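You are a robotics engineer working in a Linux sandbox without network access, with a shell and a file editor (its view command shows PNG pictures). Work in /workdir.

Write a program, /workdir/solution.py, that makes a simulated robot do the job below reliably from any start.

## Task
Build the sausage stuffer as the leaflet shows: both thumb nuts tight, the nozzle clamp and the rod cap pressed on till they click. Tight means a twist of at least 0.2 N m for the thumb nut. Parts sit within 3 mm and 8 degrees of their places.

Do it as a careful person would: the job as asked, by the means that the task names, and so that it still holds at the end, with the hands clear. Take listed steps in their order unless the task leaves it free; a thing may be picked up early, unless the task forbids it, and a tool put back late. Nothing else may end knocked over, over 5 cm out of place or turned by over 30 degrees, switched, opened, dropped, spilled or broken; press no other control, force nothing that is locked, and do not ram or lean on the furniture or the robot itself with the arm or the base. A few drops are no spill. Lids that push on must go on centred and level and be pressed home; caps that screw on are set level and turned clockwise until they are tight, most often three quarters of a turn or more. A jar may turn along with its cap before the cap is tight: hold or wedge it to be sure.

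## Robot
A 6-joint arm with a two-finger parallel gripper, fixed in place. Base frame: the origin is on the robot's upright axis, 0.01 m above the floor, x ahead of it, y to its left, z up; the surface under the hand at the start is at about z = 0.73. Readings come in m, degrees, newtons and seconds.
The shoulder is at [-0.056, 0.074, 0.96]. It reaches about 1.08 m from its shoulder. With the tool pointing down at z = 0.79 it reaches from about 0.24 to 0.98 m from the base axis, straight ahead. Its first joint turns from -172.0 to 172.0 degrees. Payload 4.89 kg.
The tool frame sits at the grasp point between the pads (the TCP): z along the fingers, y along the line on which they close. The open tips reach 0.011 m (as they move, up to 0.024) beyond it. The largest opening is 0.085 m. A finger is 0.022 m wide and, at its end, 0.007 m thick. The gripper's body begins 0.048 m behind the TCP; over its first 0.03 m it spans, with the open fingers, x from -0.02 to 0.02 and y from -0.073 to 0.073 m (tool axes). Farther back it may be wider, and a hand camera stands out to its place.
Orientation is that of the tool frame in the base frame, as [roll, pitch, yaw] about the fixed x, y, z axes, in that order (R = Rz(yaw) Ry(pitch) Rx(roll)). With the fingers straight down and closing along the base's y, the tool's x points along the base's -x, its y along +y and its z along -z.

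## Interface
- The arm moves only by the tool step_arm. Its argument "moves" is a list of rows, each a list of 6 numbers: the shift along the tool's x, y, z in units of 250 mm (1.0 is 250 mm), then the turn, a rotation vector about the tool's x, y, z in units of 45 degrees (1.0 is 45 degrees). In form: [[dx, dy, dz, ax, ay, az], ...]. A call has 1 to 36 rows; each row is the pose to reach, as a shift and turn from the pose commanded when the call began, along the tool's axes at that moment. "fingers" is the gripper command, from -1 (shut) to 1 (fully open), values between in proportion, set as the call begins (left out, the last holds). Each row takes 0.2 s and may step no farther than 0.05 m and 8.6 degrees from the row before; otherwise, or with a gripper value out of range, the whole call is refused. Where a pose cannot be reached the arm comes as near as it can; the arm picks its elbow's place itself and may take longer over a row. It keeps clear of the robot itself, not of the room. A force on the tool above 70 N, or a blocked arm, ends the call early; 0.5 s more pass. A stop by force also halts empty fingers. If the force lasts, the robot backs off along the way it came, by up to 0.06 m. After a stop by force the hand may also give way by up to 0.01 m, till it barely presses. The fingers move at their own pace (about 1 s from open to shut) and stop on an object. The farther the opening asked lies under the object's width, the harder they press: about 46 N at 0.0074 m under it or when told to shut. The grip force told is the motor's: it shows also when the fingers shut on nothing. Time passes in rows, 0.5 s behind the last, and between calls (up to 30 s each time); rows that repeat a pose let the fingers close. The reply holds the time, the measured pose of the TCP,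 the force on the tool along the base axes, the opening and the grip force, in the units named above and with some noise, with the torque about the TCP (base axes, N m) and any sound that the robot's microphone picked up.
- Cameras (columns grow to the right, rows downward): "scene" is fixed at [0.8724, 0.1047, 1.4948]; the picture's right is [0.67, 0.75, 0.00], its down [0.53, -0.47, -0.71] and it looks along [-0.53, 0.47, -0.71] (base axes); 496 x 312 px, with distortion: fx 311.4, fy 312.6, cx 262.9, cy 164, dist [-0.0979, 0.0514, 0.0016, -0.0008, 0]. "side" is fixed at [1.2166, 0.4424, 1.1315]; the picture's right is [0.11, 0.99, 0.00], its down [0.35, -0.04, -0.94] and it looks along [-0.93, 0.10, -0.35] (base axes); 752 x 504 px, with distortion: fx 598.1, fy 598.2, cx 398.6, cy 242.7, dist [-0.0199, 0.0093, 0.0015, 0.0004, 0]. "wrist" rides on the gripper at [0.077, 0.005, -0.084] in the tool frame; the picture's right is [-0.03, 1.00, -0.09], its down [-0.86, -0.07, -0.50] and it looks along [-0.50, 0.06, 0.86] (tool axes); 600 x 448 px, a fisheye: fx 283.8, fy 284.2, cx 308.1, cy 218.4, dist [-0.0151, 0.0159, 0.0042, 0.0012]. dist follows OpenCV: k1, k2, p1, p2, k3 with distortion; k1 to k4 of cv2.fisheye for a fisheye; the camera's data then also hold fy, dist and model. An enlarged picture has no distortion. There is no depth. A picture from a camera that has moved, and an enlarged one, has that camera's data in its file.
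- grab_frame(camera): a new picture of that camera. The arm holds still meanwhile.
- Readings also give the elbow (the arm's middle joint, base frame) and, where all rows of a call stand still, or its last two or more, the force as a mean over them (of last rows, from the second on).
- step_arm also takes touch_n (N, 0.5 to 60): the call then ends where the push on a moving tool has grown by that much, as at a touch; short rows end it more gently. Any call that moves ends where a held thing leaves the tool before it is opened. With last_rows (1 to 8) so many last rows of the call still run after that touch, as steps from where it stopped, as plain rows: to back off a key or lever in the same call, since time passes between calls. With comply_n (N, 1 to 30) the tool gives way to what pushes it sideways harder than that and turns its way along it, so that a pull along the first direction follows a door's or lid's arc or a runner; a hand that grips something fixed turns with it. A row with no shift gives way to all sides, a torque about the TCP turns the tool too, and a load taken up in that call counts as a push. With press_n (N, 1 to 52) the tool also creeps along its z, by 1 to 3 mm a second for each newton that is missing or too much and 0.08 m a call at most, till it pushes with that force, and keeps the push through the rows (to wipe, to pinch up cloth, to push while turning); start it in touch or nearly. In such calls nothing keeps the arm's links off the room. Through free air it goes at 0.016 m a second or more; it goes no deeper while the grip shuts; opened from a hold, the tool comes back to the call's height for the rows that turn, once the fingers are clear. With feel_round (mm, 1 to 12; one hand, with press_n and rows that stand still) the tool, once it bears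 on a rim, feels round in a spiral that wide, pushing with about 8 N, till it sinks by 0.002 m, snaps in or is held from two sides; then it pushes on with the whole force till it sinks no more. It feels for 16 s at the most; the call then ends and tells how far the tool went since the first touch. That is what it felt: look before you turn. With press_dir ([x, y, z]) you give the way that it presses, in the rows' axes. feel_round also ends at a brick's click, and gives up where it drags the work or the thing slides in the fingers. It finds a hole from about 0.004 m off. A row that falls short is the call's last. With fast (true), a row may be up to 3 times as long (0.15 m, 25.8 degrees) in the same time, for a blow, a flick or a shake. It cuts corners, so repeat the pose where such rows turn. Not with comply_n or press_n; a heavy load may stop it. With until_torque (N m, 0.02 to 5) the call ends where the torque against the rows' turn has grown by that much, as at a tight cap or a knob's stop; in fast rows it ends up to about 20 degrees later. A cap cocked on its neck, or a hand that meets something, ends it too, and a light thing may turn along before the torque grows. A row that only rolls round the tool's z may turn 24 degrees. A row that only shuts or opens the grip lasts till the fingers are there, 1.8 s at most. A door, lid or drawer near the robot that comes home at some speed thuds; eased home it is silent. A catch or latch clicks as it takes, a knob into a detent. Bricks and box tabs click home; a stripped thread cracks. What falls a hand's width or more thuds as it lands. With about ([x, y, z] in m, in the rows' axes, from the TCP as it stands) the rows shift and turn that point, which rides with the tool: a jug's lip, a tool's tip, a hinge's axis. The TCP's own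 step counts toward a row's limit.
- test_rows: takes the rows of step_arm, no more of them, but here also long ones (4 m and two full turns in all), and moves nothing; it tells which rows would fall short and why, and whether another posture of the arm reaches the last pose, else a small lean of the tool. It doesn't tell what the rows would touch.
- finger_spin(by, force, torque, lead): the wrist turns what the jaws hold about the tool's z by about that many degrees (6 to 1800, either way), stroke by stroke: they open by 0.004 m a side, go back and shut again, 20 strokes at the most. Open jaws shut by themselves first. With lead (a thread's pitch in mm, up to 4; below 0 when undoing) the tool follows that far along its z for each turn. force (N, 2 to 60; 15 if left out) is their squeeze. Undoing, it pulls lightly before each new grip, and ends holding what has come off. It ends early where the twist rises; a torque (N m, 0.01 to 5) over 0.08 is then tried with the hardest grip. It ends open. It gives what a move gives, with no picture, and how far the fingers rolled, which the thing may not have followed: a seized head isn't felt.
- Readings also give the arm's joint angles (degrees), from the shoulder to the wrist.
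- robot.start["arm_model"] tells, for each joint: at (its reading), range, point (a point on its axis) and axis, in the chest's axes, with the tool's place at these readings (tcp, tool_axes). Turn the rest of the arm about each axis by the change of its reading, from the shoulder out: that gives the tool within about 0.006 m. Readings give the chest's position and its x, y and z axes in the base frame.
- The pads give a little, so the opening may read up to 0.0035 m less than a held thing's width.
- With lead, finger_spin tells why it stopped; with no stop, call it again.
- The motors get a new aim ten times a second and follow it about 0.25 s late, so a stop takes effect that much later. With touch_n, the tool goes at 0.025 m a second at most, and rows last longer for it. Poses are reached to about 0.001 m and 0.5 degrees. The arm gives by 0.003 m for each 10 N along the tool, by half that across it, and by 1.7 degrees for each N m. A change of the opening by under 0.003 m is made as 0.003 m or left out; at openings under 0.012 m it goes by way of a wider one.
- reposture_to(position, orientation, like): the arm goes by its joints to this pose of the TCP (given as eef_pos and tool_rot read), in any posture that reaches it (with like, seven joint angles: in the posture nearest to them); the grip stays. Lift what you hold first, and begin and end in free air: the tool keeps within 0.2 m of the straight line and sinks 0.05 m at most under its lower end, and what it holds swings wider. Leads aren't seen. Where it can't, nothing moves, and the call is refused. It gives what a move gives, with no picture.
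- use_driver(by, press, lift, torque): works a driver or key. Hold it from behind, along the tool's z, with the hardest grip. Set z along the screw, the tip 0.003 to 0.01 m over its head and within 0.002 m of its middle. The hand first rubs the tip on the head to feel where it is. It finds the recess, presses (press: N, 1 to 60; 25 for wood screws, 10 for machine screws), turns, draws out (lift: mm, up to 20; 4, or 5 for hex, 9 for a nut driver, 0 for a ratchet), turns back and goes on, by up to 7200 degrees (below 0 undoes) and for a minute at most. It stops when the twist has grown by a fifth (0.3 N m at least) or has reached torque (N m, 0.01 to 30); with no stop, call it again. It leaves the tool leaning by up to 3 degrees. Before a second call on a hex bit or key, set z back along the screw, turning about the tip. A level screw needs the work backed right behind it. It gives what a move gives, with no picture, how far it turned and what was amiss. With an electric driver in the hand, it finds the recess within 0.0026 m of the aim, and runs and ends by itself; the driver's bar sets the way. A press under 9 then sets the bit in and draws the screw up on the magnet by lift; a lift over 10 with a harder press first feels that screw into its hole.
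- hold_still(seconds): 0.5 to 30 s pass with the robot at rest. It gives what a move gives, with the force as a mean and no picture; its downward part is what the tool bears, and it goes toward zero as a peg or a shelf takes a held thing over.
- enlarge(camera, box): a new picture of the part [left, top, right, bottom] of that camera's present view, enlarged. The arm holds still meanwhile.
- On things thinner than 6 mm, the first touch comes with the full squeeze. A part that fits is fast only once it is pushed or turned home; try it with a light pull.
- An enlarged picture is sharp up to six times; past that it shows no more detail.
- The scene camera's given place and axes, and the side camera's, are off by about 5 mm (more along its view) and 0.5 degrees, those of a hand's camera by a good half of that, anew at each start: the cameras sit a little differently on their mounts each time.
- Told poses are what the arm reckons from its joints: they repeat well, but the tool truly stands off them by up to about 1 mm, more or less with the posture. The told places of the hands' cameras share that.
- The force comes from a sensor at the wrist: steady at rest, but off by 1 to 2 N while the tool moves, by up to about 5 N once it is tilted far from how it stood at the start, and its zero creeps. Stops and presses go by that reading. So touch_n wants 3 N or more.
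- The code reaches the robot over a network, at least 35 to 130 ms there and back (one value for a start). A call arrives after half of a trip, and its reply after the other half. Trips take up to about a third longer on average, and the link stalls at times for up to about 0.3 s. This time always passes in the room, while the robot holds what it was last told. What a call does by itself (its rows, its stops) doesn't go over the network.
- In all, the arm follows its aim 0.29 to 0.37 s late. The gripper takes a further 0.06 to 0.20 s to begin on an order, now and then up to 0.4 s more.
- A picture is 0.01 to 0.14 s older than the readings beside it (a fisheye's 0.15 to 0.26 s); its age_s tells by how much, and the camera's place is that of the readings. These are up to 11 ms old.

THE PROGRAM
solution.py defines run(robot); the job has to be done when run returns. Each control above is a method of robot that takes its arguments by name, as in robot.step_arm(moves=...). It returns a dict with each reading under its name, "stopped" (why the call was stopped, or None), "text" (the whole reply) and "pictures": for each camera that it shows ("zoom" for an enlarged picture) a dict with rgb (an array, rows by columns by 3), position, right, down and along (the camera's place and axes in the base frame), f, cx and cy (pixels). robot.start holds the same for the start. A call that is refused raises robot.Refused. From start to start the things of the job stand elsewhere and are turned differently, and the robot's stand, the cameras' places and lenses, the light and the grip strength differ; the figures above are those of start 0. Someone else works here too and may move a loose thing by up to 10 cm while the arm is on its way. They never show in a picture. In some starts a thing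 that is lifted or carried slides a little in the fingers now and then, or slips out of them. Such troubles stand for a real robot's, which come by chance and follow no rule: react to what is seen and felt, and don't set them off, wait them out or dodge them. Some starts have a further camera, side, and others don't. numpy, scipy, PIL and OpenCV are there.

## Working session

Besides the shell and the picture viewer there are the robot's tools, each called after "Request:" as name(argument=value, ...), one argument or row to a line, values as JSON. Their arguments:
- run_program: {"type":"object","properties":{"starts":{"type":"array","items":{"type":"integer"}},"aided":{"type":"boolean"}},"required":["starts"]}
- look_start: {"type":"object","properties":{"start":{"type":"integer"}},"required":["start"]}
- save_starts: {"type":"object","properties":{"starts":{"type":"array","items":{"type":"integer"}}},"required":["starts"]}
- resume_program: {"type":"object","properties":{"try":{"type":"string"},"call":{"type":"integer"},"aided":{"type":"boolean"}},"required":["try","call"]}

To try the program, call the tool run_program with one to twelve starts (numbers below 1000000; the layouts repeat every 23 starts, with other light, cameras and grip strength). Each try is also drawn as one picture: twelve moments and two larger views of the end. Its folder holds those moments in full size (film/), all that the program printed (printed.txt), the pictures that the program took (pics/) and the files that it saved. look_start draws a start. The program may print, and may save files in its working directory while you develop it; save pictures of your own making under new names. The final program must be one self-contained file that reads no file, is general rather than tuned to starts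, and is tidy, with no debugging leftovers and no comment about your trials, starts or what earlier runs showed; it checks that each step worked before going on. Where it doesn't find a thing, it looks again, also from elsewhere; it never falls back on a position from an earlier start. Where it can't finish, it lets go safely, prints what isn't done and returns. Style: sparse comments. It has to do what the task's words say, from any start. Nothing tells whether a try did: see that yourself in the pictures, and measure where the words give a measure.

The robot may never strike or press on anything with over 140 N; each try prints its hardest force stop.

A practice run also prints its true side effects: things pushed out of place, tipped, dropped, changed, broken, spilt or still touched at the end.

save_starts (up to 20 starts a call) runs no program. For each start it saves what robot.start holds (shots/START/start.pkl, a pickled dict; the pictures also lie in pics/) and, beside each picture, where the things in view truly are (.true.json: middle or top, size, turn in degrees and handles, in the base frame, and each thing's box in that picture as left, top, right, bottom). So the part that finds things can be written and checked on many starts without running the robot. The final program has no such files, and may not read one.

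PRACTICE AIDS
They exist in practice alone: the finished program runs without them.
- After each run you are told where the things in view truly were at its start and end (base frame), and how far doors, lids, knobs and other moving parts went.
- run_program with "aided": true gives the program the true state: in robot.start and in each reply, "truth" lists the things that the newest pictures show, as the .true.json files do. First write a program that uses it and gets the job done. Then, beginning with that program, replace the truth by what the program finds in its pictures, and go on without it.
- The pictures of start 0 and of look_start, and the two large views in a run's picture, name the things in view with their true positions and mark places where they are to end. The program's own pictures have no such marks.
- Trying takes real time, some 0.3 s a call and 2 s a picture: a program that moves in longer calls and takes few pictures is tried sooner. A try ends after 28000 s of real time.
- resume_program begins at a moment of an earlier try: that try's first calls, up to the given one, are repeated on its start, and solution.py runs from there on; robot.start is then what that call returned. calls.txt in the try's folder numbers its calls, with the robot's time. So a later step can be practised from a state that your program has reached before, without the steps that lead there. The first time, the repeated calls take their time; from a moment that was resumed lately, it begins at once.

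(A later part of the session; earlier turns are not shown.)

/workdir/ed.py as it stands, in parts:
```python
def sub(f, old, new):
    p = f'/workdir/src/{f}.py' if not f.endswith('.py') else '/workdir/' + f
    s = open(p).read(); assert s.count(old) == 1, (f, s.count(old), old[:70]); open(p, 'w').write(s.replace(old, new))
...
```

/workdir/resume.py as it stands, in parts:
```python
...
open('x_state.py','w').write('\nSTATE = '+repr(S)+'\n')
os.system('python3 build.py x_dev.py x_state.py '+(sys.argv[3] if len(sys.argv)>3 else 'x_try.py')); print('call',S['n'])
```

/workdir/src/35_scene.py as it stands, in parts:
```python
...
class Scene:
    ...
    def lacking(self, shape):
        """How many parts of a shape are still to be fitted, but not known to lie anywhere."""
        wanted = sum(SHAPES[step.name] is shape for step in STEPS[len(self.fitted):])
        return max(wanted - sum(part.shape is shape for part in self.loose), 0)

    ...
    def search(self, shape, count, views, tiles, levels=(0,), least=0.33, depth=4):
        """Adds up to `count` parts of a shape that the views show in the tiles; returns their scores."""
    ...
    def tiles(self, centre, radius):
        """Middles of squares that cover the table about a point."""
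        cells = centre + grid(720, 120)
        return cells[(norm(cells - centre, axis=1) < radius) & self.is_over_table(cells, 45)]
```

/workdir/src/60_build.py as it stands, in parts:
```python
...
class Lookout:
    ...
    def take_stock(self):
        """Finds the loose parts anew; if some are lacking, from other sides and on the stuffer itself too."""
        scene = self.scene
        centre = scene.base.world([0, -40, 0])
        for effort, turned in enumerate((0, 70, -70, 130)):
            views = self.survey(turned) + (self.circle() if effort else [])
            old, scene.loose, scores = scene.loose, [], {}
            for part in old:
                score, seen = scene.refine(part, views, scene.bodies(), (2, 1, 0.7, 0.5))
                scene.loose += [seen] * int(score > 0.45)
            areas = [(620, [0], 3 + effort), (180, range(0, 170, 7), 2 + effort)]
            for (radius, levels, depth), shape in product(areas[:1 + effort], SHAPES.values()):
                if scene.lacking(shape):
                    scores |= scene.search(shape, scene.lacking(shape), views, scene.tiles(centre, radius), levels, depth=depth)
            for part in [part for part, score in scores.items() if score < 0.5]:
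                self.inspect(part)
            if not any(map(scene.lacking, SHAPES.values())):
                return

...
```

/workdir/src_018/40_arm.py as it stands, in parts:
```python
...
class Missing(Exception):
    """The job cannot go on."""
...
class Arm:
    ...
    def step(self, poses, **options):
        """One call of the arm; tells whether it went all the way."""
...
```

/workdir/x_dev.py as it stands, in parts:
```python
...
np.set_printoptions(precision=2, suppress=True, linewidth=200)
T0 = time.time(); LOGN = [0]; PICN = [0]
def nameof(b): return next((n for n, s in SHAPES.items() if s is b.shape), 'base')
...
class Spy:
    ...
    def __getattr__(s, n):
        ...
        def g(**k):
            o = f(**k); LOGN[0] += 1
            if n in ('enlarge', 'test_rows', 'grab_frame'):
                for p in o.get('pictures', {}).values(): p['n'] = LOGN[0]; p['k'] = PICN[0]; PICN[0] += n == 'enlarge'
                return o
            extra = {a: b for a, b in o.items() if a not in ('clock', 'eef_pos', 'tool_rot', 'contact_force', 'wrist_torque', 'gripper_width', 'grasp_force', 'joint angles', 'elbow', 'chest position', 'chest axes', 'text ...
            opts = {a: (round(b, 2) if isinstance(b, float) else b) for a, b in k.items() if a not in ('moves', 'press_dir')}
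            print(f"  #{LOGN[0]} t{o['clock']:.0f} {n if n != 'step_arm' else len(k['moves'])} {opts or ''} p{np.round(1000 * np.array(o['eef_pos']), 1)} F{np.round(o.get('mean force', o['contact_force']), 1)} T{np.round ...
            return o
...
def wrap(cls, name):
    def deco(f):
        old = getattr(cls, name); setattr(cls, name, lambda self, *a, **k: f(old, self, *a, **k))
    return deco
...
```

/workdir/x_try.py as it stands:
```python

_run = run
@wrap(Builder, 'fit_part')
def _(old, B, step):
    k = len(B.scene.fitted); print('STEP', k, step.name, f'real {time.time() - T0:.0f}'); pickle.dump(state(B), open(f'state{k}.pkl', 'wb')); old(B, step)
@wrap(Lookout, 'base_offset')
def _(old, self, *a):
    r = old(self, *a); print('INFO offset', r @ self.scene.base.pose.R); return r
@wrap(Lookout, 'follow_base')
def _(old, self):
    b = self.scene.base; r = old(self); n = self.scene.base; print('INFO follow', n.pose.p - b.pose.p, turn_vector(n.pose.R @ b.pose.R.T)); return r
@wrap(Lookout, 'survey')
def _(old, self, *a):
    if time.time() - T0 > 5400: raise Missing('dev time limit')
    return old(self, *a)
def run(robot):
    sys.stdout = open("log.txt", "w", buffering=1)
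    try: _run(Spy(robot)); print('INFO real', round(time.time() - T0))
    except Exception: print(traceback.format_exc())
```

```bash
cd /workdir && cat ed.py build.py && python3 - <<'E'
from ed import *
sub('60_build', """                    scores |= scene.search(shape, scene.lacking(shape), views, scene.tiles(centre, radius), levels, depth=depth)
""", """                    scores |= scene.search(shape, scene.lacking(shape), views, scene.tiles(centre, radius), levels, depth=depth)
                    self.arm.step([self.arm.aim])  # keeps the link to the robot alive
""")
sub('x_dev.py', """            o = f(**k); LOGN[0] += 1
""", """            if time.time() - T0 > LIMIT: raise RuntimeError('dev time limit')
            o = f(**k); LOGN[0] += 1
""")
sub('x_dev.py', "T0 = time.time(); ", "LIMIT = 7500; T0 = time.time(); ")
sub('x_try.py', """@wrap(Lookout, 'survey')
def _(old, self, *a):
    if time.time() - T0 > 5400: raise Missing('dev time limit')
    return old(self, *a)
""", "")
E
cat t_mock.py; cat t_drop.py
```

```text
def sub(f, old, new):
    p = f'/workdir/src/{f}.py' if not f.endswith('.py') else '/workdir/' + f
    s = open(p).read(); assert s.count(old) == 1, (f, s.count(old), old[:70]); open(p, 'w').write(s.replace(old, new))
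def between(f, start, end, new):
    p = f'/workdir/src/{f}.py' if not f.endswith('.py') else '/workdir/' + f
    s = open(p).read(); assert s.count(start) == 1, (f, s.count(start), start); i = s.index(start); j = s.index(end, i + 1) if end else len(s)
    open(p, 'w').write(s[:i] + new + s[j:])
import glob,sys
extra=sys.argv[1:]
open('solution.py','w').write(''.join(open(f).read() for f in sorted(glob.glob('src/*.py'))+extra))
"""control flow with a kinematic fake robot, no pictures"""
from dev import *
class Fake:
    class Refused(Exception): pass
    def __init__(s,start): s.start=start; s.pose=Pose(1000*np.array(start['eef_pos']),Rotation.from_euler('xyz',start['tool_rot'],degrees=True).as_matrix()); s.w=85; s.hold=0; s.n=0; s.rows=0; s.touch=False
    def reply(s,**k): return dict(dict(eef_pos=s.pose.p/1000,tool_rot=Rotation.from_matrix(s.pose.R).as_euler('xyz',degrees=True),gripper_width=s.w/1000,grasp_force=40*(s.w<=s.hold),stopped=None,text='',contact_force=[0,0,0],wrist_torque=[0,0,0]),**k)
    def step_arm(s,moves,fingers=None,**k):
        assert 1<=len(moves)<=36; p0=s.pose; s.n+=1; s.rows+=len(moves)
        for m in moves:
            p=p0@Pose(250*np.array(m[:3]),spin(np.radians(45)*np.array(m[3:]))); d,a=s.pose.gap(p); assert d<=50 and a<=8.6,(d,a); s.pose=p
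        if fingers is not None:
            w=(fingers+1)*42.5
            if w>s.hold: s.hold=0
            s.w=max(w,s.hold)
        return s.reply(**({'heard':'snap'} if k.get('press_n',0)>30 else {}),stopped='touch' if s.touch and 'touch_n' in k else None)
    def finger_spin(s,**k): s.pose=s.pose+-6*Z; return s.reply(stopped='the twist at the wrist rose to the torque asked for')
def one(s):
    arm,sc=offline(s); r=Fake(arm.robot.start); B=Builder(r); B.scene=sc; log=[]
    B.arm.picture=lambda *a:None
    def inspect(p): B.another_look(p,[]); return p
    B.inspect=inspect; looks=[0]
    def over(gate): goal=sc.goal; looks[0]+=1; B.another_look(goal,[]); return goal if looks[0]>1 or nameof(goal) not in('gasket','seal') else None
    B.look_over=over; B.follow_base=lambda:False; grip=B.arm.grip; take=B.take; td=B.touch_down
    def take2(part,plan):
        log.append('%s %.1f'%(nameof(part)[:5],plan.cost))
        def g(o,*a):
            if o<plan.grasp.width: r.hold=plan.grasp.width
            grip(o,*a)
        B.arm.grip=g; take(part,plan); B.arm.grip=grip
    def td2(*a): r.touch=True; x=td(*a); r.touch=False; log.append('poke' if x else 'NOPOKE'); return x
    B.take=take2; B.touch_down=td2; t=time.time()
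    for st in STEPS: looks[0]=0; B.fit_part(st)
    B.withdraw(); return f'{s}: {" | ".join(log)} calls {r.n} rows {r.rows} {time.time()-t:.0f}s'
if __name__=="__main__":
    import faulthandler; faulthandler.dump_traceback_later(130,exit=True); print(one(int(sys.argv[1])))
"""Monte Carlo: can a dropped part be planned back?  t_drop.py seed n [steps]"""
from t_mock import *
import signal,io,contextlib
def case(seed,only=None):
    rng=np.random.default_rng(seed); s=int(rng.choice([0,2,3,4,5,6,7])); k=int(rng.choice(only)) if only else int(rng.integers(20))
    arm,sc=offline(s); r=Fake(arm.robot.start); B=Builder(r); B.scene=sc; log=[]
    for st in STEPS[:k]:
        p=[b for b in sc.loose if b.shape is SHAPES[st.name]]
        if p: sc.loose.remove(p[0])
        sc.fitted.append(sc.goal)
    st=STEPS[k]; old=[b for b in sc.loose if b.shape is SHAPES[st.name]]
    for o in old: sc.loose.remove(o)
    att=sc.attitudes(SHAPES[st.name]); goal=sc.goal
    for _ in range(500):
        g=att[int(rng.random()<0.6)] or att[0]; R=g[rng.integers(len(g))]
        if st.name in('washer','gasket','seal') or (st.name=='yoke' and abs(R[2,0])>.5): R=att[0][rng.integers(len(att[0]))]
        u=rng.random()**.6; xy=old[0].middle*(1-u)+goal.middle*u+rng.normal(0,35,3)
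        b=Body(SHAPES[st.name],Pose(R=R),sc.scale); b+=(xy-b.middle)*[1,1,0]; P=b.cloud(); gr=sc.ground(P)
        b+=(gr-P[:,2]).max()*Z; P=b.cloud()
        if np.ptp(gr)<1 and sc.base.local(b.middle)[1]>-235 and sc.keep_out.distance(P).min()>0 and all(o.distance(P).min()>0.2 and b.distance(o.cloud()).min()>.2 for o in sc.bodies()+[sc.sticks] if norm(o.middle-b.middle)<b.extent+1.5*o.extent): break
    sc.loose.append(b); B.arm.picture=lambda *a:None; B.inspect=lambda p:p; B.look_over=lambda g:sc.goal; B.follow_base=lambda:False; grip=B.arm.grip; take=B.take
    def take2(part,plan):
        log.append('%s %.1f/%.0f'%(nameof(part)[:5],plan.cost,plan.grasp.bite))
        def g(o,*a):
            if o<plan.grasp.width: r.hold=plan.grasp.width
            grip(o,*a)
        B.arm.grip=g
        try: take(part,plan)
        finally: B.arm.grip=grip
    B.take=take2; t=time.time(); res='ok'
    try: B.place(st)
    except (Trouble,Missing) as e: res='FAIL '+str(e)[:40]
    return f'{seed} s{s} {k} {st.name} at {sc.base.local(b.middle).round().astype(int).tolist()} tilt {angle(b.pose.axis,Z):.0f}: {res} {log} {time.time()-t:.0f}s'
if __name__=='__main__':
    for seed in range(int(sys.argv[1]),int(sys.argv[1])+int(sys.argv[2])): print(case(seed,[int(a) for a in sys.argv[3:]]),flush=True)
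```

```bash
cd /workdir && export OMP_NUM_THREADS=1 OPENBLAS_NUM_THREADS=1 && python3 t_mock.py 3 && python3 build.py x_dev.py x_try.py && cp -r src src_019 && (nohup python3 t_drop.py 0 330 > mc1.txt 2>&1 &)
```

```text
3: white 5.2 | clamp 3.3 | poke | gaske 4.4 | NOPOKE | NOPOKE | NOPOKE | NOPOKE | NOPOKE | poke | poke | poke | pisto 2.3 | seal 12.9 | poke | poke | poke | poke | poke | poke | poke | poke | disc 8.5 | barre 7.2 | sleev 4.3 | sleev 4.3 | yoke 4.6 | bush 4.3 | washe 5.8 | washe 5.9 | nut 2.8 | nut 3.7 | buffe 3.5 | palm  3.6 | cap 4.0 | poke | blue  2.6 | yello 2.3 calls 487 rows 3601 49s
```

Request:
run_program(
  starts=[8,9,10,11,12,13,14,15,16,17,18,19],
)

```text
start 8: the program ran to its end; ended at 1577 s after 714 calls; force stops 0; side effects: none; picture: runs/019_start8/film.png
truly, at the start (base frame, m): barrel gasket middle [0.345, 0.579, 0.768], turned -3.0 degrees; stuffer piston middle [0.669, 0.549, 0.833], turned -83.0 degrees; piston seal middle [0.777, 0.557, 0.769], turned -3.0 degrees; piston disc middle [0.219, 0.475, 0.766], turned 77.0 degrees; steel barrel middle [0.182, 0.635, 0.798], turned 152.0 degrees; spacer sleeve middle [0.871, 0.481, 0.784], turned 78.0 degrees; spacer sleeve middle [0.559, 0.317, 0.784], turned 12.0 degrees; stuffer yoke middle [0.747, 0.46, 0.77], turned 14.0 degrees; guide bush middle [0.779, 0.396, 0.767], turned -64.0 degrees; steel washer middle [0.628, 0.363, 0.766], turned 5.0 degrees; steel washer middle [0.676, 0.354, 0.766], turned -179.0 degrees; rubber buffer middle [0.529, 0.343, 0.764], turned 69.0 degrees; palm grip middle [0.348, 0.482, 0.766], turned -93.0 degrees; white nozzle middle [0.229, 0.377, 0.794], turned -106.0 degrees; yellow nozzle middle [0.448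, 0.31, 0.786], turned -137.0 degrees; blue nozzle middle [0.339, 0.345, 0.794], turned 51.0 degrees
truly, at the end (base frame, m): barrel gasket middle [0.509, 0.517, 0.803], turned -23.0 degrees; stuffer piston middle [0.508, 0.517, 0.89], turned -73.0 degrees; piston seal middle [0.508, 0.517, 0.826], turned 7.0 degrees; piston disc middle [0.508, 0.517, 0.838], turned 162.0 degrees; steel barrel middle [0.509, 0.517, 0.849], turned 117.0 degrees; spacer sleeve middle [0.443, 0.521, 0.859], turned 91.0 degrees; spacer sleeve middle [0.575, 0.512, 0.859], turned 24.0 degrees; stuffer yoke middle [0.509, 0.517, 0.899], turned -3.0 degrees; guide bush middle [0.509, 0.517, 0.904], turned -46.0 degrees; steel washer middle [0.576, 0.513, 0.906], turned -56.0 degrees; steel washer middle [0.443, 0.521, 0.906], turned 148.0 degrees; rubber buffer middle [0.508, 0.517, 0.92], turned 115.0 degrees; palm grip middle [0.508, 0.517, 0.946], turned -95.0 degrees; white nozzle middle [0.505, 0.426, 0.783], turned -3.0 degrees; yellow nozzle middle [0.434, 0.452, 0.805], turned -124.0 degrees; blue nozzle middle [0.577, 0.444, 0.805], turned 153.0 degrees

start 9: the program ran to its end; ended at 2007 s after 870 calls; force stops 0; side effects: none; picture: runs/019_start9/film.png
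truly, at the start (base frame, m): barrel gasket middle [0.372, 0.61, 0.766], turned 0.0 degrees; stuffer piston middle [0.706, 0.624, 0.834], turned 163.0 degrees; piston seal middle [0.825, 0.614, 0.767], turned 0.0 degrees; piston disc middle [0.238, 0.543, 0.764], turned -92.0 degrees; steel barrel middle [0.208, 0.67, 0.798], turned 142.0 degrees; spacer sleeve middle [0.41, 0.482, 0.792], turned 40.0 degrees; spacer sleeve middle [0.597, 0.374, 0.792], turned -21.0 degrees; stuffer yoke middle [0.763, 0.524, 0.769], turned 172.0 degrees; guide bush middle [0.846, 0.379, 0.765], turned -130.0 degrees; steel washer middle [0.679, 0.398, 0.765], turned 0.0 degrees; steel washer middle [0.732, 0.402, 0.765], turned -163.0 degrees; rubber buffer middle [0.907, 0.344, 0.753], turned 83.0 degrees; palm grip middle [0.483, 0.355, 0.763], turned 27.0 degrees; white nozzle middle [0.25, 0.38, 0.794], turned 121.0 degrees; yellow nozzle middle [0.235, 0.434, 0.794], turned 157.0 degrees; blue nozzle middle [0.188, 0.36, 0.785], turned -155.0 degrees
truly, at the end (base frame, m): barrel gasket middle [0.547, 0.553, 0.803], turned -12.0 degrees; stuffer piston middle [0.547, 0.555, 0.894], turned -166.0 degrees; piston seal middle [0.547, 0.554, 0.827], turned 15.0 degrees; piston disc middle [0.547, 0.554, 0.84], turned -98.0 degrees; steel barrel middle [0.547, 0.555, 0.852], turned 80.0 degrees; spacer sleeve middle [0.478, 0.554, 0.861], turned 41.0 degrees; spacer sleeve middle [0.617, 0.555, 0.861], turned -19.0 degrees; stuffer yoke middle [0.547, 0.555, 0.903], turned 1.0 degrees; guide bush middle [0.547, 0.555, 0.909], turned -99.0 degrees; steel washer middle [0.617, 0.555, 0.911], turned 106.0 degrees; steel washer middle [0.477, 0.554, 0.911], turned 155.0 degrees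; rubber buffer middle [0.547, 0.554, 0.926], turned 106.0 degrees; palm grip middle [0.547, 0.555, 0.953], turned 117.0 degrees; white nozzle middle [0.546, 0.459, 0.782], turned 180.0 degrees; yellow nozzle middle [0.473, 0.481, 0.806], turned 145.0 degrees; blue nozzle middle [0.624, 0.482, 0.806], turned 85.0 degrees

start 10: the program ran to its end; ended at 1519 s after 684 calls; force stops 0; side effects: none; picture: runs/019_start10/film.png
truly, at the start (base frame, m): barrel gasket middle [0.217, 0.734, 0.76], turned 3.0 degrees; stuffer piston middle [0.576, 0.763, 0.829], turned -139.0 degrees; piston seal middle [0.675, 0.761, 0.761], turned 3.0 degrees; piston disc middle [0.035, 0.619, 0.754], turned -75.0 degrees; steel barrel middle [0.024, 0.777, 0.791], turned 34.0 degrees; spacer sleeve middle [0.633, 0.513, 0.786], turned 104.0 degrees; spacer sleeve middle [0.453, 0.537, 0.786], turned 44.0 degrees; stuffer yoke middle [0.639, 0.661, 0.763], turned -177.0 degrees; guide bush middle [0.658, 0.611, 0.759], turned 117.0 degrees; steel washer middle [0.538, 0.54, 0.758], turned 21.0 degrees; steel washer middle [0.591, 0.543, 0.758], turned 178.0 degrees; rubber buffer middle [0.333, 0.521, 0.756], turned 178.0 degrees; palm grip middle [0.158, 0.618, 0.758], turned -126.0 degrees; white nozzle middle [0.202, 0.499, 0.788], turned 3.0 degrees; yellow nozzle middle [0.215, 0.561, 0.788], turned -66.0 degrees; blue nozzle middle [0.089, 0.492, 0.788], turned 134.0 degrees
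truly, at the end (base frame, m): barrel gasket middle [0.397, 0.685, 0.797], turned -7.0 degrees; stuffer piston middle [0.398, 0.687, 0.89], turned -150.0 degrees; piston seal middle [0.398, 0.686, 0.821], turned 54.0 degrees; piston disc middle [0.397, 0.687, 0.834], turned -128.0 degrees; steel barrel middle [0.398, 0.686, 0.846], turned -48.0 degrees; spacer sleeve middle [0.327, 0.682, 0.856], turned 123.0 degrees; spacer sleeve middle [0.468, 0.691, 0.856], turned 29.0 degrees; stuffer yoke middle [0.398, 0.686, 0.899], turned -177.0 degrees; guide bush middle [0.398, 0.686, 0.904], turned 124.0 degrees; steel washer middle [0.468, 0.691, 0.906], turned -3.0 degrees; steel washer middle [0.327, 0.683, 0.906], turned 137.0 degrees; rubber buffer middle [0.397, 0.687, 0.921], turned -178.0 degrees; palm grip middle [0.398, 0.687, 0.949], turned -153.0 degrees; white nozzle middle [0.405, 0.59, 0.776], turned -177.0 degrees; yellow nozzle middle [0.326, 0.609, 0.8], turned -79.0 degrees; blue nozzle middle [0.478, 0.619, 0.8], turned -163.0 degrees

start 11: the program ran to its end; ended at 1645 s after 697 calls; force stops 0; side effects: none; picture: runs/019_start11/film.png
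truly, at the start (base frame, m): barrel gasket middle [0.333, 0.652, 0.756], turned -3.0 degrees; stuffer piston middle [0.665, 0.644, 0.822], turned -50.0 degrees; piston seal middle [0.771, 0.629, 0.757], turned -3.0 degrees; piston disc middle [0.192, 0.565, 0.754], turned 52.0 degrees; steel barrel middle [0.201, 0.737, 0.786], turned 105.0 degrees; spacer sleeve middle [0.697, 0.374, 0.772], turned 30.0 degrees; spacer sleeve middle [0.559, 0.417, 0.781], turned -81.0 degrees; stuffer yoke middle [0.725, 0.534, 0.759], turned -3.0 degrees; guide bush middle [0.764, 0.453, 0.755], turned 41.0 degrees; steel washer middle [0.616, 0.427, 0.754], turned -16.0 degrees; steel washer middle [0.668, 0.427, 0.754], turned -3.0 degrees; rubber buffer middle [0.603, 0.375, 0.744], turned -161.0 degrees; palm grip middle [0.471, 0.384, 0.75], turned 70.0 degrees; white nozzle middle [0.136, 0.425, 0.775], turned -130.0 degrees; yellow nozzle middle [0.196, 0.488, 0.783], turned -14.0 degrees; blue nozzle middle [0.29, 0.553, 0.783], turned 46.0 degrees
truly, at the end (base frame, m): barrel gasket middle [0.498, 0.588, 0.791], turned -21.0 degrees; stuffer piston middle [0.499, 0.588, 0.88], turned -54.0 degrees; piston seal middle [0.499, 0.589, 0.815], turned -20.0 degrees; piston disc middle [0.499, 0.588, 0.827], turned -154.0 degrees; steel barrel middle [0.499, 0.588, 0.839], turned 108.0 degrees; spacer sleeve middle [0.432, 0.592, 0.848], turned 56.0 degrees; spacer sleeve middle [0.567, 0.585, 0.848], turned -67.0 degrees; stuffer yoke middle [0.499, 0.589, 0.889], turned -3.0 degrees; guide bush middle [0.5, 0.589, 0.894], turned 54.0 degrees; steel washer middle [0.566, 0.585, 0.896], turned -37.0 degrees; steel washer middle [0.432, 0.592, 0.896], turned -40.0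 degrees; rubber buffer middle [0.499, 0.588, 0.91], turned 157.0 degrees; palm grip middle [0.499, 0.588, 0.937], turned -160.0 degrees; white nozzle middle [0.494, 0.496, 0.771], turned -3.0 degrees; yellow nozzle middle [0.423, 0.522, 0.794], turned -32.0 degrees; blue nozzle middle [0.568, 0.515, 0.794], turned 118.0 degrees

start 12: the program ran to its end; ended at 1785 s after 753 calls; force stops 0; side effects: none; picture: runs/019_start12/film.png
truly, at the start (base frame, m): barrel gasket middle [0.301, 0.695, 0.76], turned 6.0 degrees; stuffer piston middle [0.629, 0.731, 0.828], turned 123.0 degrees; piston seal middle [0.751, 0.748, 0.761], turned 6.0 degrees; piston disc middle [0.176, 0.604, 0.758], turned 14.0 degrees; steel barrel middle [0.159, 0.709, 0.795], turned -132.0 degrees; spacer sleeve middle [0.681, 0.557, 0.786], turned -169.0 degrees; spacer sleeve middle [0.854, 0.586, 0.777], turned 36.0 degrees; stuffer yoke middle [0.714, 0.659, 0.763], turned 18.0 degrees; guide bush middle [0.748, 0.564, 0.759], turned -93.0 degrees; steel washer middle [0.63, 0.514, 0.758], turned -148.0 degrees; steel washer middle [0.682, 0.524, 0.758], turned 6.0 degrees; rubber buffer middle [0.541, 0.46, 0.752], turned -89.0 degrees; palm grip middle [0.409, 0.457, 0.758], turned 8.0 degrees; white nozzle middle [0.195, 0.45, 0.788], turned 147.0 degrees; yellow nozzle middle [0.253, 0.566, 0.788], turned -20.0 degrees; blue nozzle middle [0.179, 0.492, 0.788], turned -44.0 degrees
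truly, at the end (base frame, m): barrel gasket middle [0.482, 0.66, 0.797], turned -14.0 degrees; stuffer piston middle [0.482, 0.66, 0.888], turned 114.0 degrees; piston seal middle [0.482, 0.659, 0.821], turned 38.0 degrees; piston disc middle [0.481, 0.659, 0.834], turned 80.0 degrees; steel barrel middle [0.482, 0.66, 0.846], turned -109.0 degrees; spacer sleeve middle [0.551, 0.667, 0.855], turned -163.0 degrees; spacer sleeve middle [0.413, 0.652, 0.855], turned 58.0 degrees; stuffer yoke middle [0.482, 0.659, 0.897], turned 6.0 degrees; guide bush middle [0.482, 0.659, 0.903], turned -72.0 degrees; steel washer middle [0.551, 0.667, 0.905], turned 174.0 degrees; steel washer middle [0.413, 0.651, 0.905], turned -22.0 degrees; rubber buffer middle [0.482, 0.66, 0.92], turned 24.0 degrees; palm grip middle [0.482, 0.66, 0.947], turned 14.0 degrees; white nozzle middle [0.494, 0.565, 0.776], turned -171.0 degrees; yellow nozzle middle [0.416, 0.579, 0.8], turned -26.0 degrees; blue nozzle middle [0.564, 0.595, 0.8], turned 37.0 degrees

start 13: the program ran to its end; ended at 1780 s after 755 calls; force stops 0; side effects: none; picture: runs/019_start13/film.png
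truly, at the start (base frame, m): barrel gasket middle [0.273, 0.616, 0.754], turned 6.0 degrees; stuffer piston middle [0.59, 0.643, 0.819], turned -108.0 degrees; piston seal middle [0.703, 0.664, 0.755], turned 6.0 degrees; piston disc middle [0.11, 0.496, 0.749], turned 88.0 degrees; steel barrel middle [0.072, 0.657, 0.783], turned 95.0 degrees; spacer sleeve middle [0.463, 0.384, 0.77], turned 64.0 degrees; spacer sleeve middle [0.55, 0.39, 0.77], turned -39.0 degrees; stuffer yoke middle [0.645, 0.567, 0.757], turned 17.0 degrees; guide bush middle [0.71, 0.494, 0.753], turned 108.0 degrees; steel washer middle [0.586, 0.447, 0.752], turned 4.0 degrees; steel washer middle [0.636, 0.45, 0.752], turned 6.0 degrees; rubber buffer middle [0.266, 0.361, 0.742], turned -128.0 degrees; palm grip middle [0.3, 0.51, 0.752], turned -172.0 degrees; white nozzle middle [0.165, 0.343, 0.772], turned 67.0 degrees; yellow nozzle middle [0.328, 0.393, 0.781], turned -64.0 degrees; blue nozzle middle [0.156, 0.436, 0.781], turned 93.0 degrees
truly, at the end (base frame, m): barrel gasket middle [0.445, 0.58, 0.789], turned -5.0 degrees; stuffer piston middle [0.445, 0.58, 0.876], turned -104.0 degrees; piston seal middle [0.445, 0.581, 0.812], turned 12.0 degrees; piston disc middle [0.445, 0.581, 0.824], turned -41.0 degrees; steel barrel middle [0.445, 0.581, 0.836], turned 43.0 degrees; spacer sleeve middle [0.38, 0.573, 0.845], turned 86.0 degrees; spacer sleeve middle [0.512, 0.588, 0.845], turned -34.0 degrees; stuffer yoke middle [0.446, 0.581, 0.885], turned 6.0 degrees; guide bush middle [0.445, 0.581, 0.89], turned 81.0 degrees; steel washer middle [0.512, 0.588, 0.892], turned -50.0 degrees; steel washer middle [0.38, 0.573, 0.892], turned -28.0 degrees; rubber buffer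 middle [0.445, 0.58, 0.906], turned -9.0 degrees; palm grip middle [0.445, 0.58, 0.932], turned -164.0 degrees; white nozzle middle [0.457, 0.49, 0.769], turned -173.0 degrees; yellow nozzle middle [0.382, 0.504, 0.792], turned -58.0 degrees; blue nozzle middle [0.524, 0.52, 0.792], turned 173.0 degrees

start 14: the program ran to its end; ended at 1704 s after 730 calls; force stops 0; side effects: none; picture: runs/019_start14/film.png
truly, at the start (base frame, m): barrel gasket middle [0.337, 0.598, 0.759], turned 5.0 degrees; stuffer piston middle [0.927, 0.642, 0.819], turned -5.0 degrees; piston seal middle [0.796, 0.637, 0.76], turned 5.0 degrees; piston disc middle [0.211, 0.476, 0.757], turned -29.0 degrees; steel barrel middle [0.171, 0.668, 0.79], turned -88.0 degrees; spacer sleeve middle [0.553, 0.344, 0.776], turned 14.0 degrees; spacer sleeve middle [0.535, 0.386, 0.785], turned 101.0 degrees; stuffer yoke middle [0.737, 0.527, 0.761], turned 11.0 degrees; guide bush middle [0.83, 0.429, 0.758], turned -75.0 degrees; steel washer middle [0.667, 0.411, 0.757], turned -7.0 degrees; steel washer middle [0.718, 0.412, 0.757], turned 5.0 degrees; rubber buffer middle [0.334, 0.349, 0.755], turned -84.0 degrees; palm grip middle [0.354, 0.469, 0.757], turned 120.0 degrees; white nozzle middle [0.16, 0.52, 0.778], turned 104.0 degrees; yellow nozzle middle [0.272, 0.32, 0.778], turned -119.0 degrees; blue nozzle middle [0.194, 0.413, 0.787], turned 162.0 degrees
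truly, at the end (base frame, m): barrel gasket middle [0.519, 0.554, 0.796], turned -8.0 degrees; stuffer piston middle [0.519, 0.555, 0.889], turned -17.0 degrees; piston seal middle [0.518, 0.555, 0.82], turned 26.0 degrees; piston disc middle [0.519, 0.555, 0.833], turned 97.0 degrees; steel barrel middle [0.519, 0.554, 0.846], turned -129.0 degrees; spacer sleeve middle [0.449, 0.549, 0.855], turned 33.0 degrees; spacer sleeve middle [0.59, 0.561, 0.855], turned 106.0 degrees; stuffer yoke middle [0.52, 0.556, 0.898], turned 5.0 degrees; guide bush middle [0.52, 0.555, 0.903], turned -55.0 degrees; steel washer middle [0.589, 0.561, 0.905], turned 104.0 degrees; steel washer middle [0.449, 0.548, 0.905], turned -40.0 degrees; rubber buffer middle [0.519, 0.555, 0.921], turned -78.0 degrees; palm grip middle [0.519, 0.555, 0.949], turned 110.0 degrees; white nozzle middle [0.527, 0.459, 0.775], turned -175.0 degrees; yellow nozzle middle [0.45, 0.476, 0.799], turned 140.0 degrees; blue nozzle middle [0.601, 0.488, 0.799], turned -89.0 degrees

start 15: the program ran to its end; ended at 1685 s after 716 calls; force stops 0; side effects: none; picture: runs/019_start15/film.png
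truly, at the start (base frame, m): barrel gasket middle [0.32, 0.702, 0.761], turned -6.0 degrees; stuffer piston middle [0.64, 0.647, 0.826], turned -98.0 degrees; piston seal middle [0.754, 0.659, 0.762], turned -6.0 degrees; piston disc middle [0.124, 0.597, 0.755], turned 40.0 degrees; steel barrel middle [0.151, 0.774, 0.791], turned -39.0 degrees; spacer sleeve middle [0.806, 0.386, 0.777], turned 32.0 degrees; spacer sleeve middle [0.761, 0.4, 0.777], turned -168.0 degrees; stuffer yoke middle [0.696, 0.574, 0.764], turned -6.0 degrees; guide bush middle [0.825, 0.477, 0.752], turned -51.0 degrees; steel washer middle [0.591, 0.468, 0.759], turned -6.0 degrees; steel washer middle [0.64, 0.465, 0.759], turned 3.0 degrees; rubber buffer middle [0.59, 0.416, 0.749], turned -136.0 degrees; palm grip middle [0.315, 0.542, 0.759], turned 48.0 degrees; white nozzle middle [0.236, 0.57, 0.788], turned 166.0 degrees; yellow nozzle middle [0.212, 0.446, 0.779], turned 99.0 degrees; blue nozzle middle [0.326, 0.471, 0.788], turned -128.0 degrees
truly, at the end (base frame, m): barrel gasket middle [0.481, 0.63, 0.796], turned -16.0 degrees; stuffer piston middle [0.482, 0.631, 0.884], turned -104.0 degrees; piston seal middle [0.482, 0.632, 0.819], turned -12.0 degrees; piston disc middle [0.483, 0.632, 0.832], turned 140.0 degrees; steel barrel middle [0.482, 0.631, 0.843], turned -104.0 degrees; spacer sleeve middle [0.415, 0.639, 0.853], turned 55.0 degrees; spacer sleeve middle [0.549, 0.623, 0.853], turned -145.0 degrees; stuffer yoke middle [0.483, 0.631, 0.893], turned 173.0 degrees; guide bush middle [0.483, 0.631, 0.898], turned -45.0 degrees; steel washer middle [0.549, 0.623, 0.9], turned -41.0 degrees; steel washer middle [0.416, 0.639, 0.9], turned -50.0 degrees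; rubber buffer middle [0.483, 0.631, 0.914], turned 173.0 degrees; palm grip middle [0.482, 0.631, 0.941], turned 43.0 degrees; white nozzle middle [0.472, 0.54, 0.776], turned 173.0 degrees; yellow nozzle middle [0.402, 0.571, 0.799], turned 78.0 degrees; blue nozzle middle [0.546, 0.553, 0.799], turned -42.0 degrees

start 16: the program ran to its end; ended at 1505 s after 675 calls; force stops 0; side effects: none; picture: runs/019_start16/film.png
truly, at the start (base frame, m): barrel gasket middle [0.303, 0.603, 0.758], turned -6.0 degrees; stuffer piston middle [0.646, 0.579, 0.828], turned -66.0 degrees; piston seal middle [0.76, 0.554, 0.759], turned -6.0 degrees; piston disc middle [0.198, 0.459, 0.756], turned -150.0 degrees; steel barrel middle [0.136, 0.692, 0.79], turned 131.0 degrees; spacer sleeve middle [0.695, 0.374, 0.784], turned 155.0 degrees; spacer sleeve middle [0.357, 0.347, 0.784], turned 137.0 degrees; stuffer yoke middle [0.691, 0.482, 0.761], turned 167.0 degrees; guide bush middle [0.827, 0.414, 0.749], turned -16.0 degrees; steel washer middle [0.588, 0.354, 0.757], turned -6.0 degrees; steel washer middle [0.64, 0.351, 0.757], turned -179.0 degrees; rubber buffer middle [0.677, 0.307, 0.754], turned 142.0 degrees; palm grip middle [0.319, 0.438, 0.756], turned -96.0 degrees; white nozzle middle [0.088, 0.363, 0.778], turned 127.0 degrees; yellow nozzle middle [0.26, 0.336, 0.778], turned 69.0 degrees; blue nozzle middle [0.175, 0.373, 0.787], turned 167.0 degrees
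truly, at the end (base frame, m): barrel gasket middle [0.473, 0.526, 0.796], turned -21.0 degrees; stuffer piston middle [0.473, 0.526, 0.889], turned -58.0 degrees; piston seal middle [0.472, 0.526, 0.82], turned -23.0 degrees; piston disc middle [0.472, 0.525, 0.833], turned -38.0 degrees; steel barrel middle [0.472, 0.525, 0.845], turned 106.0 degrees; spacer sleeve middle [0.543, 0.518, 0.855], turned 179.0 degrees; spacer sleeve middle [0.403, 0.533, 0.855], turned 146.0 degrees; stuffer yoke middle [0.473, 0.526, 0.898], turned 174.0 degrees; guide bush middle [0.473, 0.527, 0.903], turned 10.0 degrees; steel washer middle [0.543, 0.518, 0.905], turned -34.0 degrees; steel washer middle [0.403, 0.534, 0.905], turned 144.0 degrees; rubber buffer middle [0.473, 0.526, 0.921], turned 166.0 degrees; palm grip middle [0.472, 0.526, 0.948], turned -102.0 degrees; white nozzle middle [0.461, 0.43, 0.775], turned 173.0 degrees; yellow nozzle middle [0.389, 0.461, 0.799], turned -150.0 degrees; blue nozzle middle [0.541, 0.444, 0.799], turned -19.0 degrees

start 17: the program ran to its end; ended at 1839 s after 776 calls; force stops 0; side effects: none; picture: runs/019_start17/film.png
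truly, at the start (base frame, m): barrel gasket middle [0.365, 0.663, 0.768], turned -5.0 degrees; stuffer piston middle [0.721, 0.608, 0.838], turned -86.0 degrees; piston seal middle [0.824, 0.628, 0.769], turned -5.0 degrees; piston disc middle [0.239, 0.583, 0.766], turned 55.0 degrees; steel barrel middle [0.182, 0.744, 0.8], turned -45.0 degrees; spacer sleeve middle [0.929, 0.531, 0.758], turned -95.0 degrees; spacer sleeve middle [0.836, 0.386, 0.794], turned 32.0 degrees; stuffer yoke middle [0.765, 0.537, 0.771], turned -5.0 degrees; guide bush middle [0.814, 0.442, 0.768], turned -132.0 degrees; steel washer middle [0.657, 0.423, 0.767], turned -5.0 degrees; steel washer middle [0.711, 0.418, 0.767], turned -5.0 degrees; rubber buffer middle [0.797, 0.401, 0.764], turned 19.0 degrees; palm grip middle [0.297, 0.473, 0.766], turned -135.0 degrees; white nozzle middle [0.501, 0.463, 0.797], turned 21.0 degrees; yellow nozzle middle [0.161, 0.456, 0.788], turned 93.0 degrees; blue nozzle middle [0.411, 0.417, 0.797], turned 87.0 degrees
truly, at the end (base frame, m): barrel gasket middle [0.537, 0.591, 0.806], turned -18.0 degrees; stuffer piston middle [0.538, 0.592, 0.899], turned -74.0 degrees; piston seal middle [0.537, 0.592, 0.83], turned 10.0 degrees; piston disc middle [0.538, 0.591, 0.843], turned 109.0 degrees; steel barrel middle [0.538, 0.591, 0.855], turned -88.0 degrees; spacer sleeve middle [0.467, 0.597, 0.865], turned 145.0 degrees; spacer sleeve middle [0.609, 0.586, 0.865], turned 56.0 degrees; stuffer yoke middle [0.537, 0.591, 0.908], turned -5.0 degrees; guide bush middle [0.538, 0.591, 0.913], turned -107.0 degrees; steel washer middle [0.608, 0.585, 0.915], turned -37.0 degrees; steel washer middle [0.467, 0.597, 0.915], turned -36.0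 degrees; rubber buffer middle [0.538, 0.592, 0.93], turned 44.0 degrees; palm grip middle [0.538, 0.592, 0.958], turned -142.0 degrees; white nozzle middle [0.529, 0.495, 0.785], turned 174.0 degrees; yellow nozzle middle [0.456, 0.524, 0.809], turned 73.0 degrees; blue nozzle middle [0.608, 0.512, 0.809], turned -172.0 degrees

start 18: the program ran to its end; ended at 1806 s after 724 calls; force stops 0; side effects: none; picture: runs/019_start18/film.png
truly, at the start (base frame, m): barrel gasket middle [0.304, 0.586, 0.757], turned 6.0 degrees; stuffer piston middle [0.653, 0.609, 0.825], turned -57.0 degrees; piston seal middle [0.757, 0.634, 0.758], turned 6.0 degrees; piston disc middle [0.172, 0.478, 0.755], turned 109.0 degrees; steel barrel middle [0.176, 0.646, 0.791], turned 84.0 degrees; spacer sleeve middle [0.472, 0.368, 0.782], turned -153.0 degrees; spacer sleeve middle [0.802, 0.409, 0.782], turned -105.0 degrees; stuffer yoke middle [0.733, 0.53, 0.759], turned 8.0 degrees; guide bush middle [0.734, 0.479, 0.756], turned -132.0 degrees; steel washer middle [0.629, 0.403, 0.755], turned -149.0 degrees; steel washer middle [0.684, 0.409, 0.755], turned 6.0 degrees; rubber buffer middle [0.575, 0.404, 0.753], turned -66.0 degrees; palm grip middle [0.331, 0.462, 0.755], turned -61.0 degrees; white nozzle middle [0.301, 0.355, 0.785], turned -61.0 degrees; yellow nozzle middle [0.189, 0.385, 0.785], turned -130.0 degrees; blue nozzle middle [0.138, 0.357, 0.776], turned -117.0 degrees
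truly, at the end (base frame, m): barrel gasket middle [0.484, 0.548, 0.794], turned -11.0 degrees; stuffer piston middle [0.484, 0.547, 0.886], turned -53.0 degrees; piston seal middle [0.484, 0.547, 0.818], turned -15.0 degrees; piston disc middle [0.484, 0.547, 0.831], turned -172.0 degrees; steel barrel middle [0.483, 0.548, 0.843], turned 88.0 degrees; spacer sleeve middle [0.554, 0.554, 0.852], turned -148.0 degrees; spacer sleeve middle [0.415, 0.54, 0.852], turned -84.0 degrees; stuffer yoke middle [0.484, 0.547, 0.895], turned 6.0 degrees; guide bush middle [0.484, 0.547, 0.9], turned -126.0 degrees; steel washer middle [0.553, 0.554, 0.902], turned 149.0 degrees; steel washer middle [0.415, 0.541, 0.902], turned -24.0 degrees; rubber buffer middle [0.484, 0.547, 0.917], turned -65.0 degrees; palm grip middle [0.484, 0.547, 0.945], turned -71.0 degrees; white nozzle middle [0.495, 0.452, 0.773], turned 7.0 degrees; yellow nozzle middle [0.416, 0.468, 0.796], turned 9.0 degrees; blue nozzle middle [0.567, 0.482, 0.796], turned 113.0 degrees

start 19: the program ran to its end; ended at 1677 s after 749 calls; force stops 0; side effects: none; picture: runs/019_start19/film.png
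truly, at the start (base frame, m): barrel gasket middle [0.345, 0.628, 0.757], turned -5.0 degrees; stuffer piston middle [0.684, 0.622, 0.825], turned -135.0 degrees; piston seal middle [0.796, 0.592, 0.758], turned -5.0 degrees; piston disc middle [0.173, 0.522, 0.755], turned -71.0 degrees; steel barrel middle [0.199, 0.717, 0.788], turned 132.0 degrees; spacer sleeve middle [0.758, 0.441, 0.783], turned 44.0 degrees; spacer sleeve middle [0.732, 0.416, 0.783], turned 129.0 degrees; stuffer yoke middle [0.72, 0.501, 0.76], turned 155.0 degrees; guide bush middle [0.599, 0.336, 0.748], turned 135.0 degrees; steel washer middle [0.631, 0.389, 0.755], turned 25.0 degrees; steel washer middle [0.683, 0.388, 0.755], turned -18.0 degrees; rubber buffer middle [0.289, 0.442, 0.753], turned 49.0 degrees; palm grip middle [0.316, 0.548, 0.755], turned 82.0 degrees; white nozzle middle [0.335, 0.385, 0.785], turned -119.0 degrees; yellow nozzle middle [0.201, 0.409, 0.785], turned -162.0 degrees; blue nozzle middle [0.25, 0.451, 0.785], turned -71.0 degrees
truly, at the end (base frame, m): barrel gasket middle [0.513, 0.558, 0.794], turned -17.0 degrees; stuffer piston middle [0.514, 0.557, 0.885], turned -110.0 degrees; piston seal middle [0.514, 0.557, 0.818], turned -8.0 degrees; piston disc middle [0.513, 0.557, 0.83], turned 44.0 degrees; steel barrel middle [0.514, 0.557, 0.842], turned 127.0 degrees; spacer sleeve middle [0.445, 0.564, 0.852], turned 55.0 degrees; spacer sleeve middle [0.584, 0.552, 0.852], turned 154.0 degrees; stuffer yoke middle [0.514, 0.558, 0.894], turned 175.0 degrees; guide bush middle [0.514, 0.558, 0.899], turned 161.0 degrees; steel washer middle [0.583, 0.552, 0.901], turned -10.0 degrees; steel washer middle [0.445, 0.564, 0.901], turned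 -55.0 degrees; rubber buffer middle [0.513, 0.558, 0.916], turned 86.0 degrees; palm grip middle [0.514, 0.557, 0.944], turned 65.0 degrees; white nozzle middle [0.506, 0.463, 0.773], turned -7.0 degrees; yellow nozzle middle [0.433, 0.492, 0.797], turned -92.0 degrees; blue nozzle middle [0.583, 0.479, 0.797], turned 15.0 degrees
```

```bash
cd /workdir; python3 tr.py 019 14; for s in $(seq 8 19); do echo $s $(tail -n 12 runs/019_start$s/log.txt | grep -E "built|Stopped|real"); done; grep -c . mc1.txt; grep FAIL mc1.txt | cut -c1-170
```

```text
== start8 t=1577 real=4649: [19#708] The sausage stuffer is built.
== start9 t=2007 real=4599: [5#261] disc: part is no longer where it was [5#294] disc: part slipped out of fingers [5#322] over disc X [19#864] The sausage stuffer is built.
== start10 t=1519 real=5146: [19#678] The sausage stuffer is built.
== start11 t=1645 real=4443: [19#691] The sausage stuffer is built.
== start12 t=1785 real=4462: [14#491] nut: part is no longer where it was [14#519] noplan x14 [14#522] nut: part is no longer where it was [19#747] The sausage stuffer is built.
== start13 t=1780 real=4938: [10#355] bush: part is no longer where it was [10#383] inspect bush X [19#749] The sausage stuffer is built.
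== start14 t=1704 real=5230: [19#724] The sausage stuffer is built.
== start15 t=1685 real=4205: [1#98] noplan [19#710] The sausage stuffer is built.
== start16 t=1505 real=4092: [19#669] The sausage stuffer is built.
== start17 t=1839 real=5153: [19#770] The sausage stuffer is built.
== start18 t=1806 real=4692: [19#718] The sausage stuffer is built.
== start19 t=1677 real=4955: [5#220] disc: part sits badly in fingers [13#474] nut: fingers missed part [19#743] The sausage stuffer is built.
8 The sausage stuffer is built. INFO real 4649
9 The sausage stuffer is built. INFO real 4599
10 The sausage stuffer is built. INFO real 5146
11 The sausage stuffer is built. INFO real 4443
12 The sausage stuffer is built. INFO real 4462
13 The sausage stuffer is built. INFO real 4938
14 The sausage stuffer is built. INFO real 5230
15 The sausage stuffer is built. INFO real 4205
16 The sausage stuffer is built. INFO real 4092
17 The sausage stuffer is built. INFO real 5153
18 The sausage stuffer is built. INFO real 4692
19 The sausage stuffer is built. INFO real 4955
330
38 s2 9 yoke at [141, -20, 18] tilt 90: FAIL there is no way to bring the part to its ['yoke 4.1/22', 'yoke 4.4/22', 'yoke 3.9/22', 'yoke 3.7/22'] 59s
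50 s6 15 buffer at [32, -127, 14] tilt 90: FAIL there is no way to bring the part to its ['yello 2.2/30', 'yello 2.2/30', 'yello 2.2/30', 'yello 2.2/30'] 1037s
62 s4 12 washer at [-123, -54, 1] tilt 0: FAIL there is no way to bring the part to its ['blue  2.2/30', 'blue  2.1/30', 'blue  2.1/30', 'blue  2.1/30'] 301s
63 s4 11 washer at [125, -54, 1] tilt 0: FAIL there is no way to bring the part to its ['buffe 3.3/10', 'nut 3.7/12', 'blue  2.1/30', 'blue  2.1/30'] 283s
73 s6 9 yoke at [145, 29, 18] tilt 90: FAIL there is no way to bring the part to its ['yoke 3.1/22', 'yoke 3.4/22', 'yoke 3.4/22', 'yoke 3.4/22'] 85s
89 s7 11 washer at [121, -66, 1] tilt 0: FAIL there is no way to bring the part to its ['cap 3.4/8', 'nut 2.7/12', 'nut 3.1/10', 'buffe 5.3/10'] 242s
129 s4 7 sleeve at [128, -20, 9] tilt 90: FAIL there is no free way for the arm ['sleev 8.0/22'] 28s
130 s6 9 yoke at [124, -40, 18] tilt 90: FAIL there is no way to bring the part to its ['yoke 3.4/16', 'yoke 3.4/22', 'yoke 3.4/22', 'yoke 3.4/22'] 75s
151 s6 9 yoke at [221, -69, 18] tilt 90: FAIL there is no way to bring the part to its ['yoke 2.8/22', 'yoke 3.4/22', 'yoke 3.4/22', 'yoke 3.4/22'] 78s
156 s7 2 gasket at [-13, 22, 15] tilt 0: FAIL there is no way to bring the part to its ['pisto 3.3/30', 'pisto 2.1/30', 'sleev 2.1/30', 'pisto 2.1/30'] 552s
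165 s5 9 yoke at [250, -25, 18] tilt 90: FAIL there is no way to bring the part to its ['yoke 2.9/22', 'yoke 3.3/22', 'yoke 3.3/22', 'yoke 3.3/22'] 102s
169 s7 9 yoke at [194, 44, 6] tilt 0: FAIL there is no way to bring the part to its ['nut 2.7/12', 'washe 8.9/2', 'washe 8.9/2', 'cap 3.4/8'] 17s
189 s3 9 yoke at [155, -10, 18] tilt 90: FAIL there is no way to bring the part to its ['yoke 3.6/22', 'yoke 3.7/22', 'yoke 3.7/22', 'yoke 3.7/22'] 50s
194 s7 17 cap at [19, -127, 10] tilt 90: FAIL there is no way to bring the part to its ['yello 2.1/30', 'yello 2.1/30', 'yello 2.1/30', 'yello 2.1/30'] 121s
212 s0 11 washer at [122, -32, 1] tilt 0: FAIL there is no way to bring the part to its ['nut 3.3/12', 'nut 2.8/12', 'cap 3.3/8', 'cap 2.9/10'] 267s
221 s3 9 yoke at [198, 6, 18] tilt 90: FAIL there is no way to bring the part to its ['yoke 3.0/22', 'yoke 3.7/22', 'yoke 3.7/22', 'yoke 3.7/22'] 53s
235 s5 9 yoke at [230, -105, 18] tilt 90: FAIL there is no way to bring the part to its ['yoke 3.6/12', 'yoke 3.3/22', 'yoke 3.3/22', 'yoke 3.3/22'] 101s
237 s6 9 yoke at [150, 8, 18] tilt 90: FAIL there is no way to bring the part to its ['yoke 5.3/22', 'yoke 3.4/22', 'yoke 3.4/22', 'yoke 3.4/22'] 78s
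243 s7 9 yoke at [125, -4, 18] tilt 90: FAIL there is no way to bring the part to its ['yoke 5.9/16', 'yoke 3.4/22', 'yoke 3.3/22', 'yoke 3.4/22'] 76s
259 s2 11 washer at [124, -55, 1] tilt 0: FAIL there is no way to bring the part to its ['nut 2.8/12', 'nut 2.8/12', 'nut 2.8/12', 'nut 2.8/12'] 280s
315 s5 15 buffer at [-36, -119, 14] tilt 90: FAIL there is no way to bring the part to its ['yello 2.2/30', 'blue  2.1/30', 'palm  3.7/12', 'palm  3.3/16'] 598s
327 s3 12 washer at [-119, 53, 2] tilt 0: FAIL there is no way to bring the part to its ['palm  3.6/12', 'palm  3.3/16', 'yello 2.1/30', 'yello 2.1/30'] 280s
```

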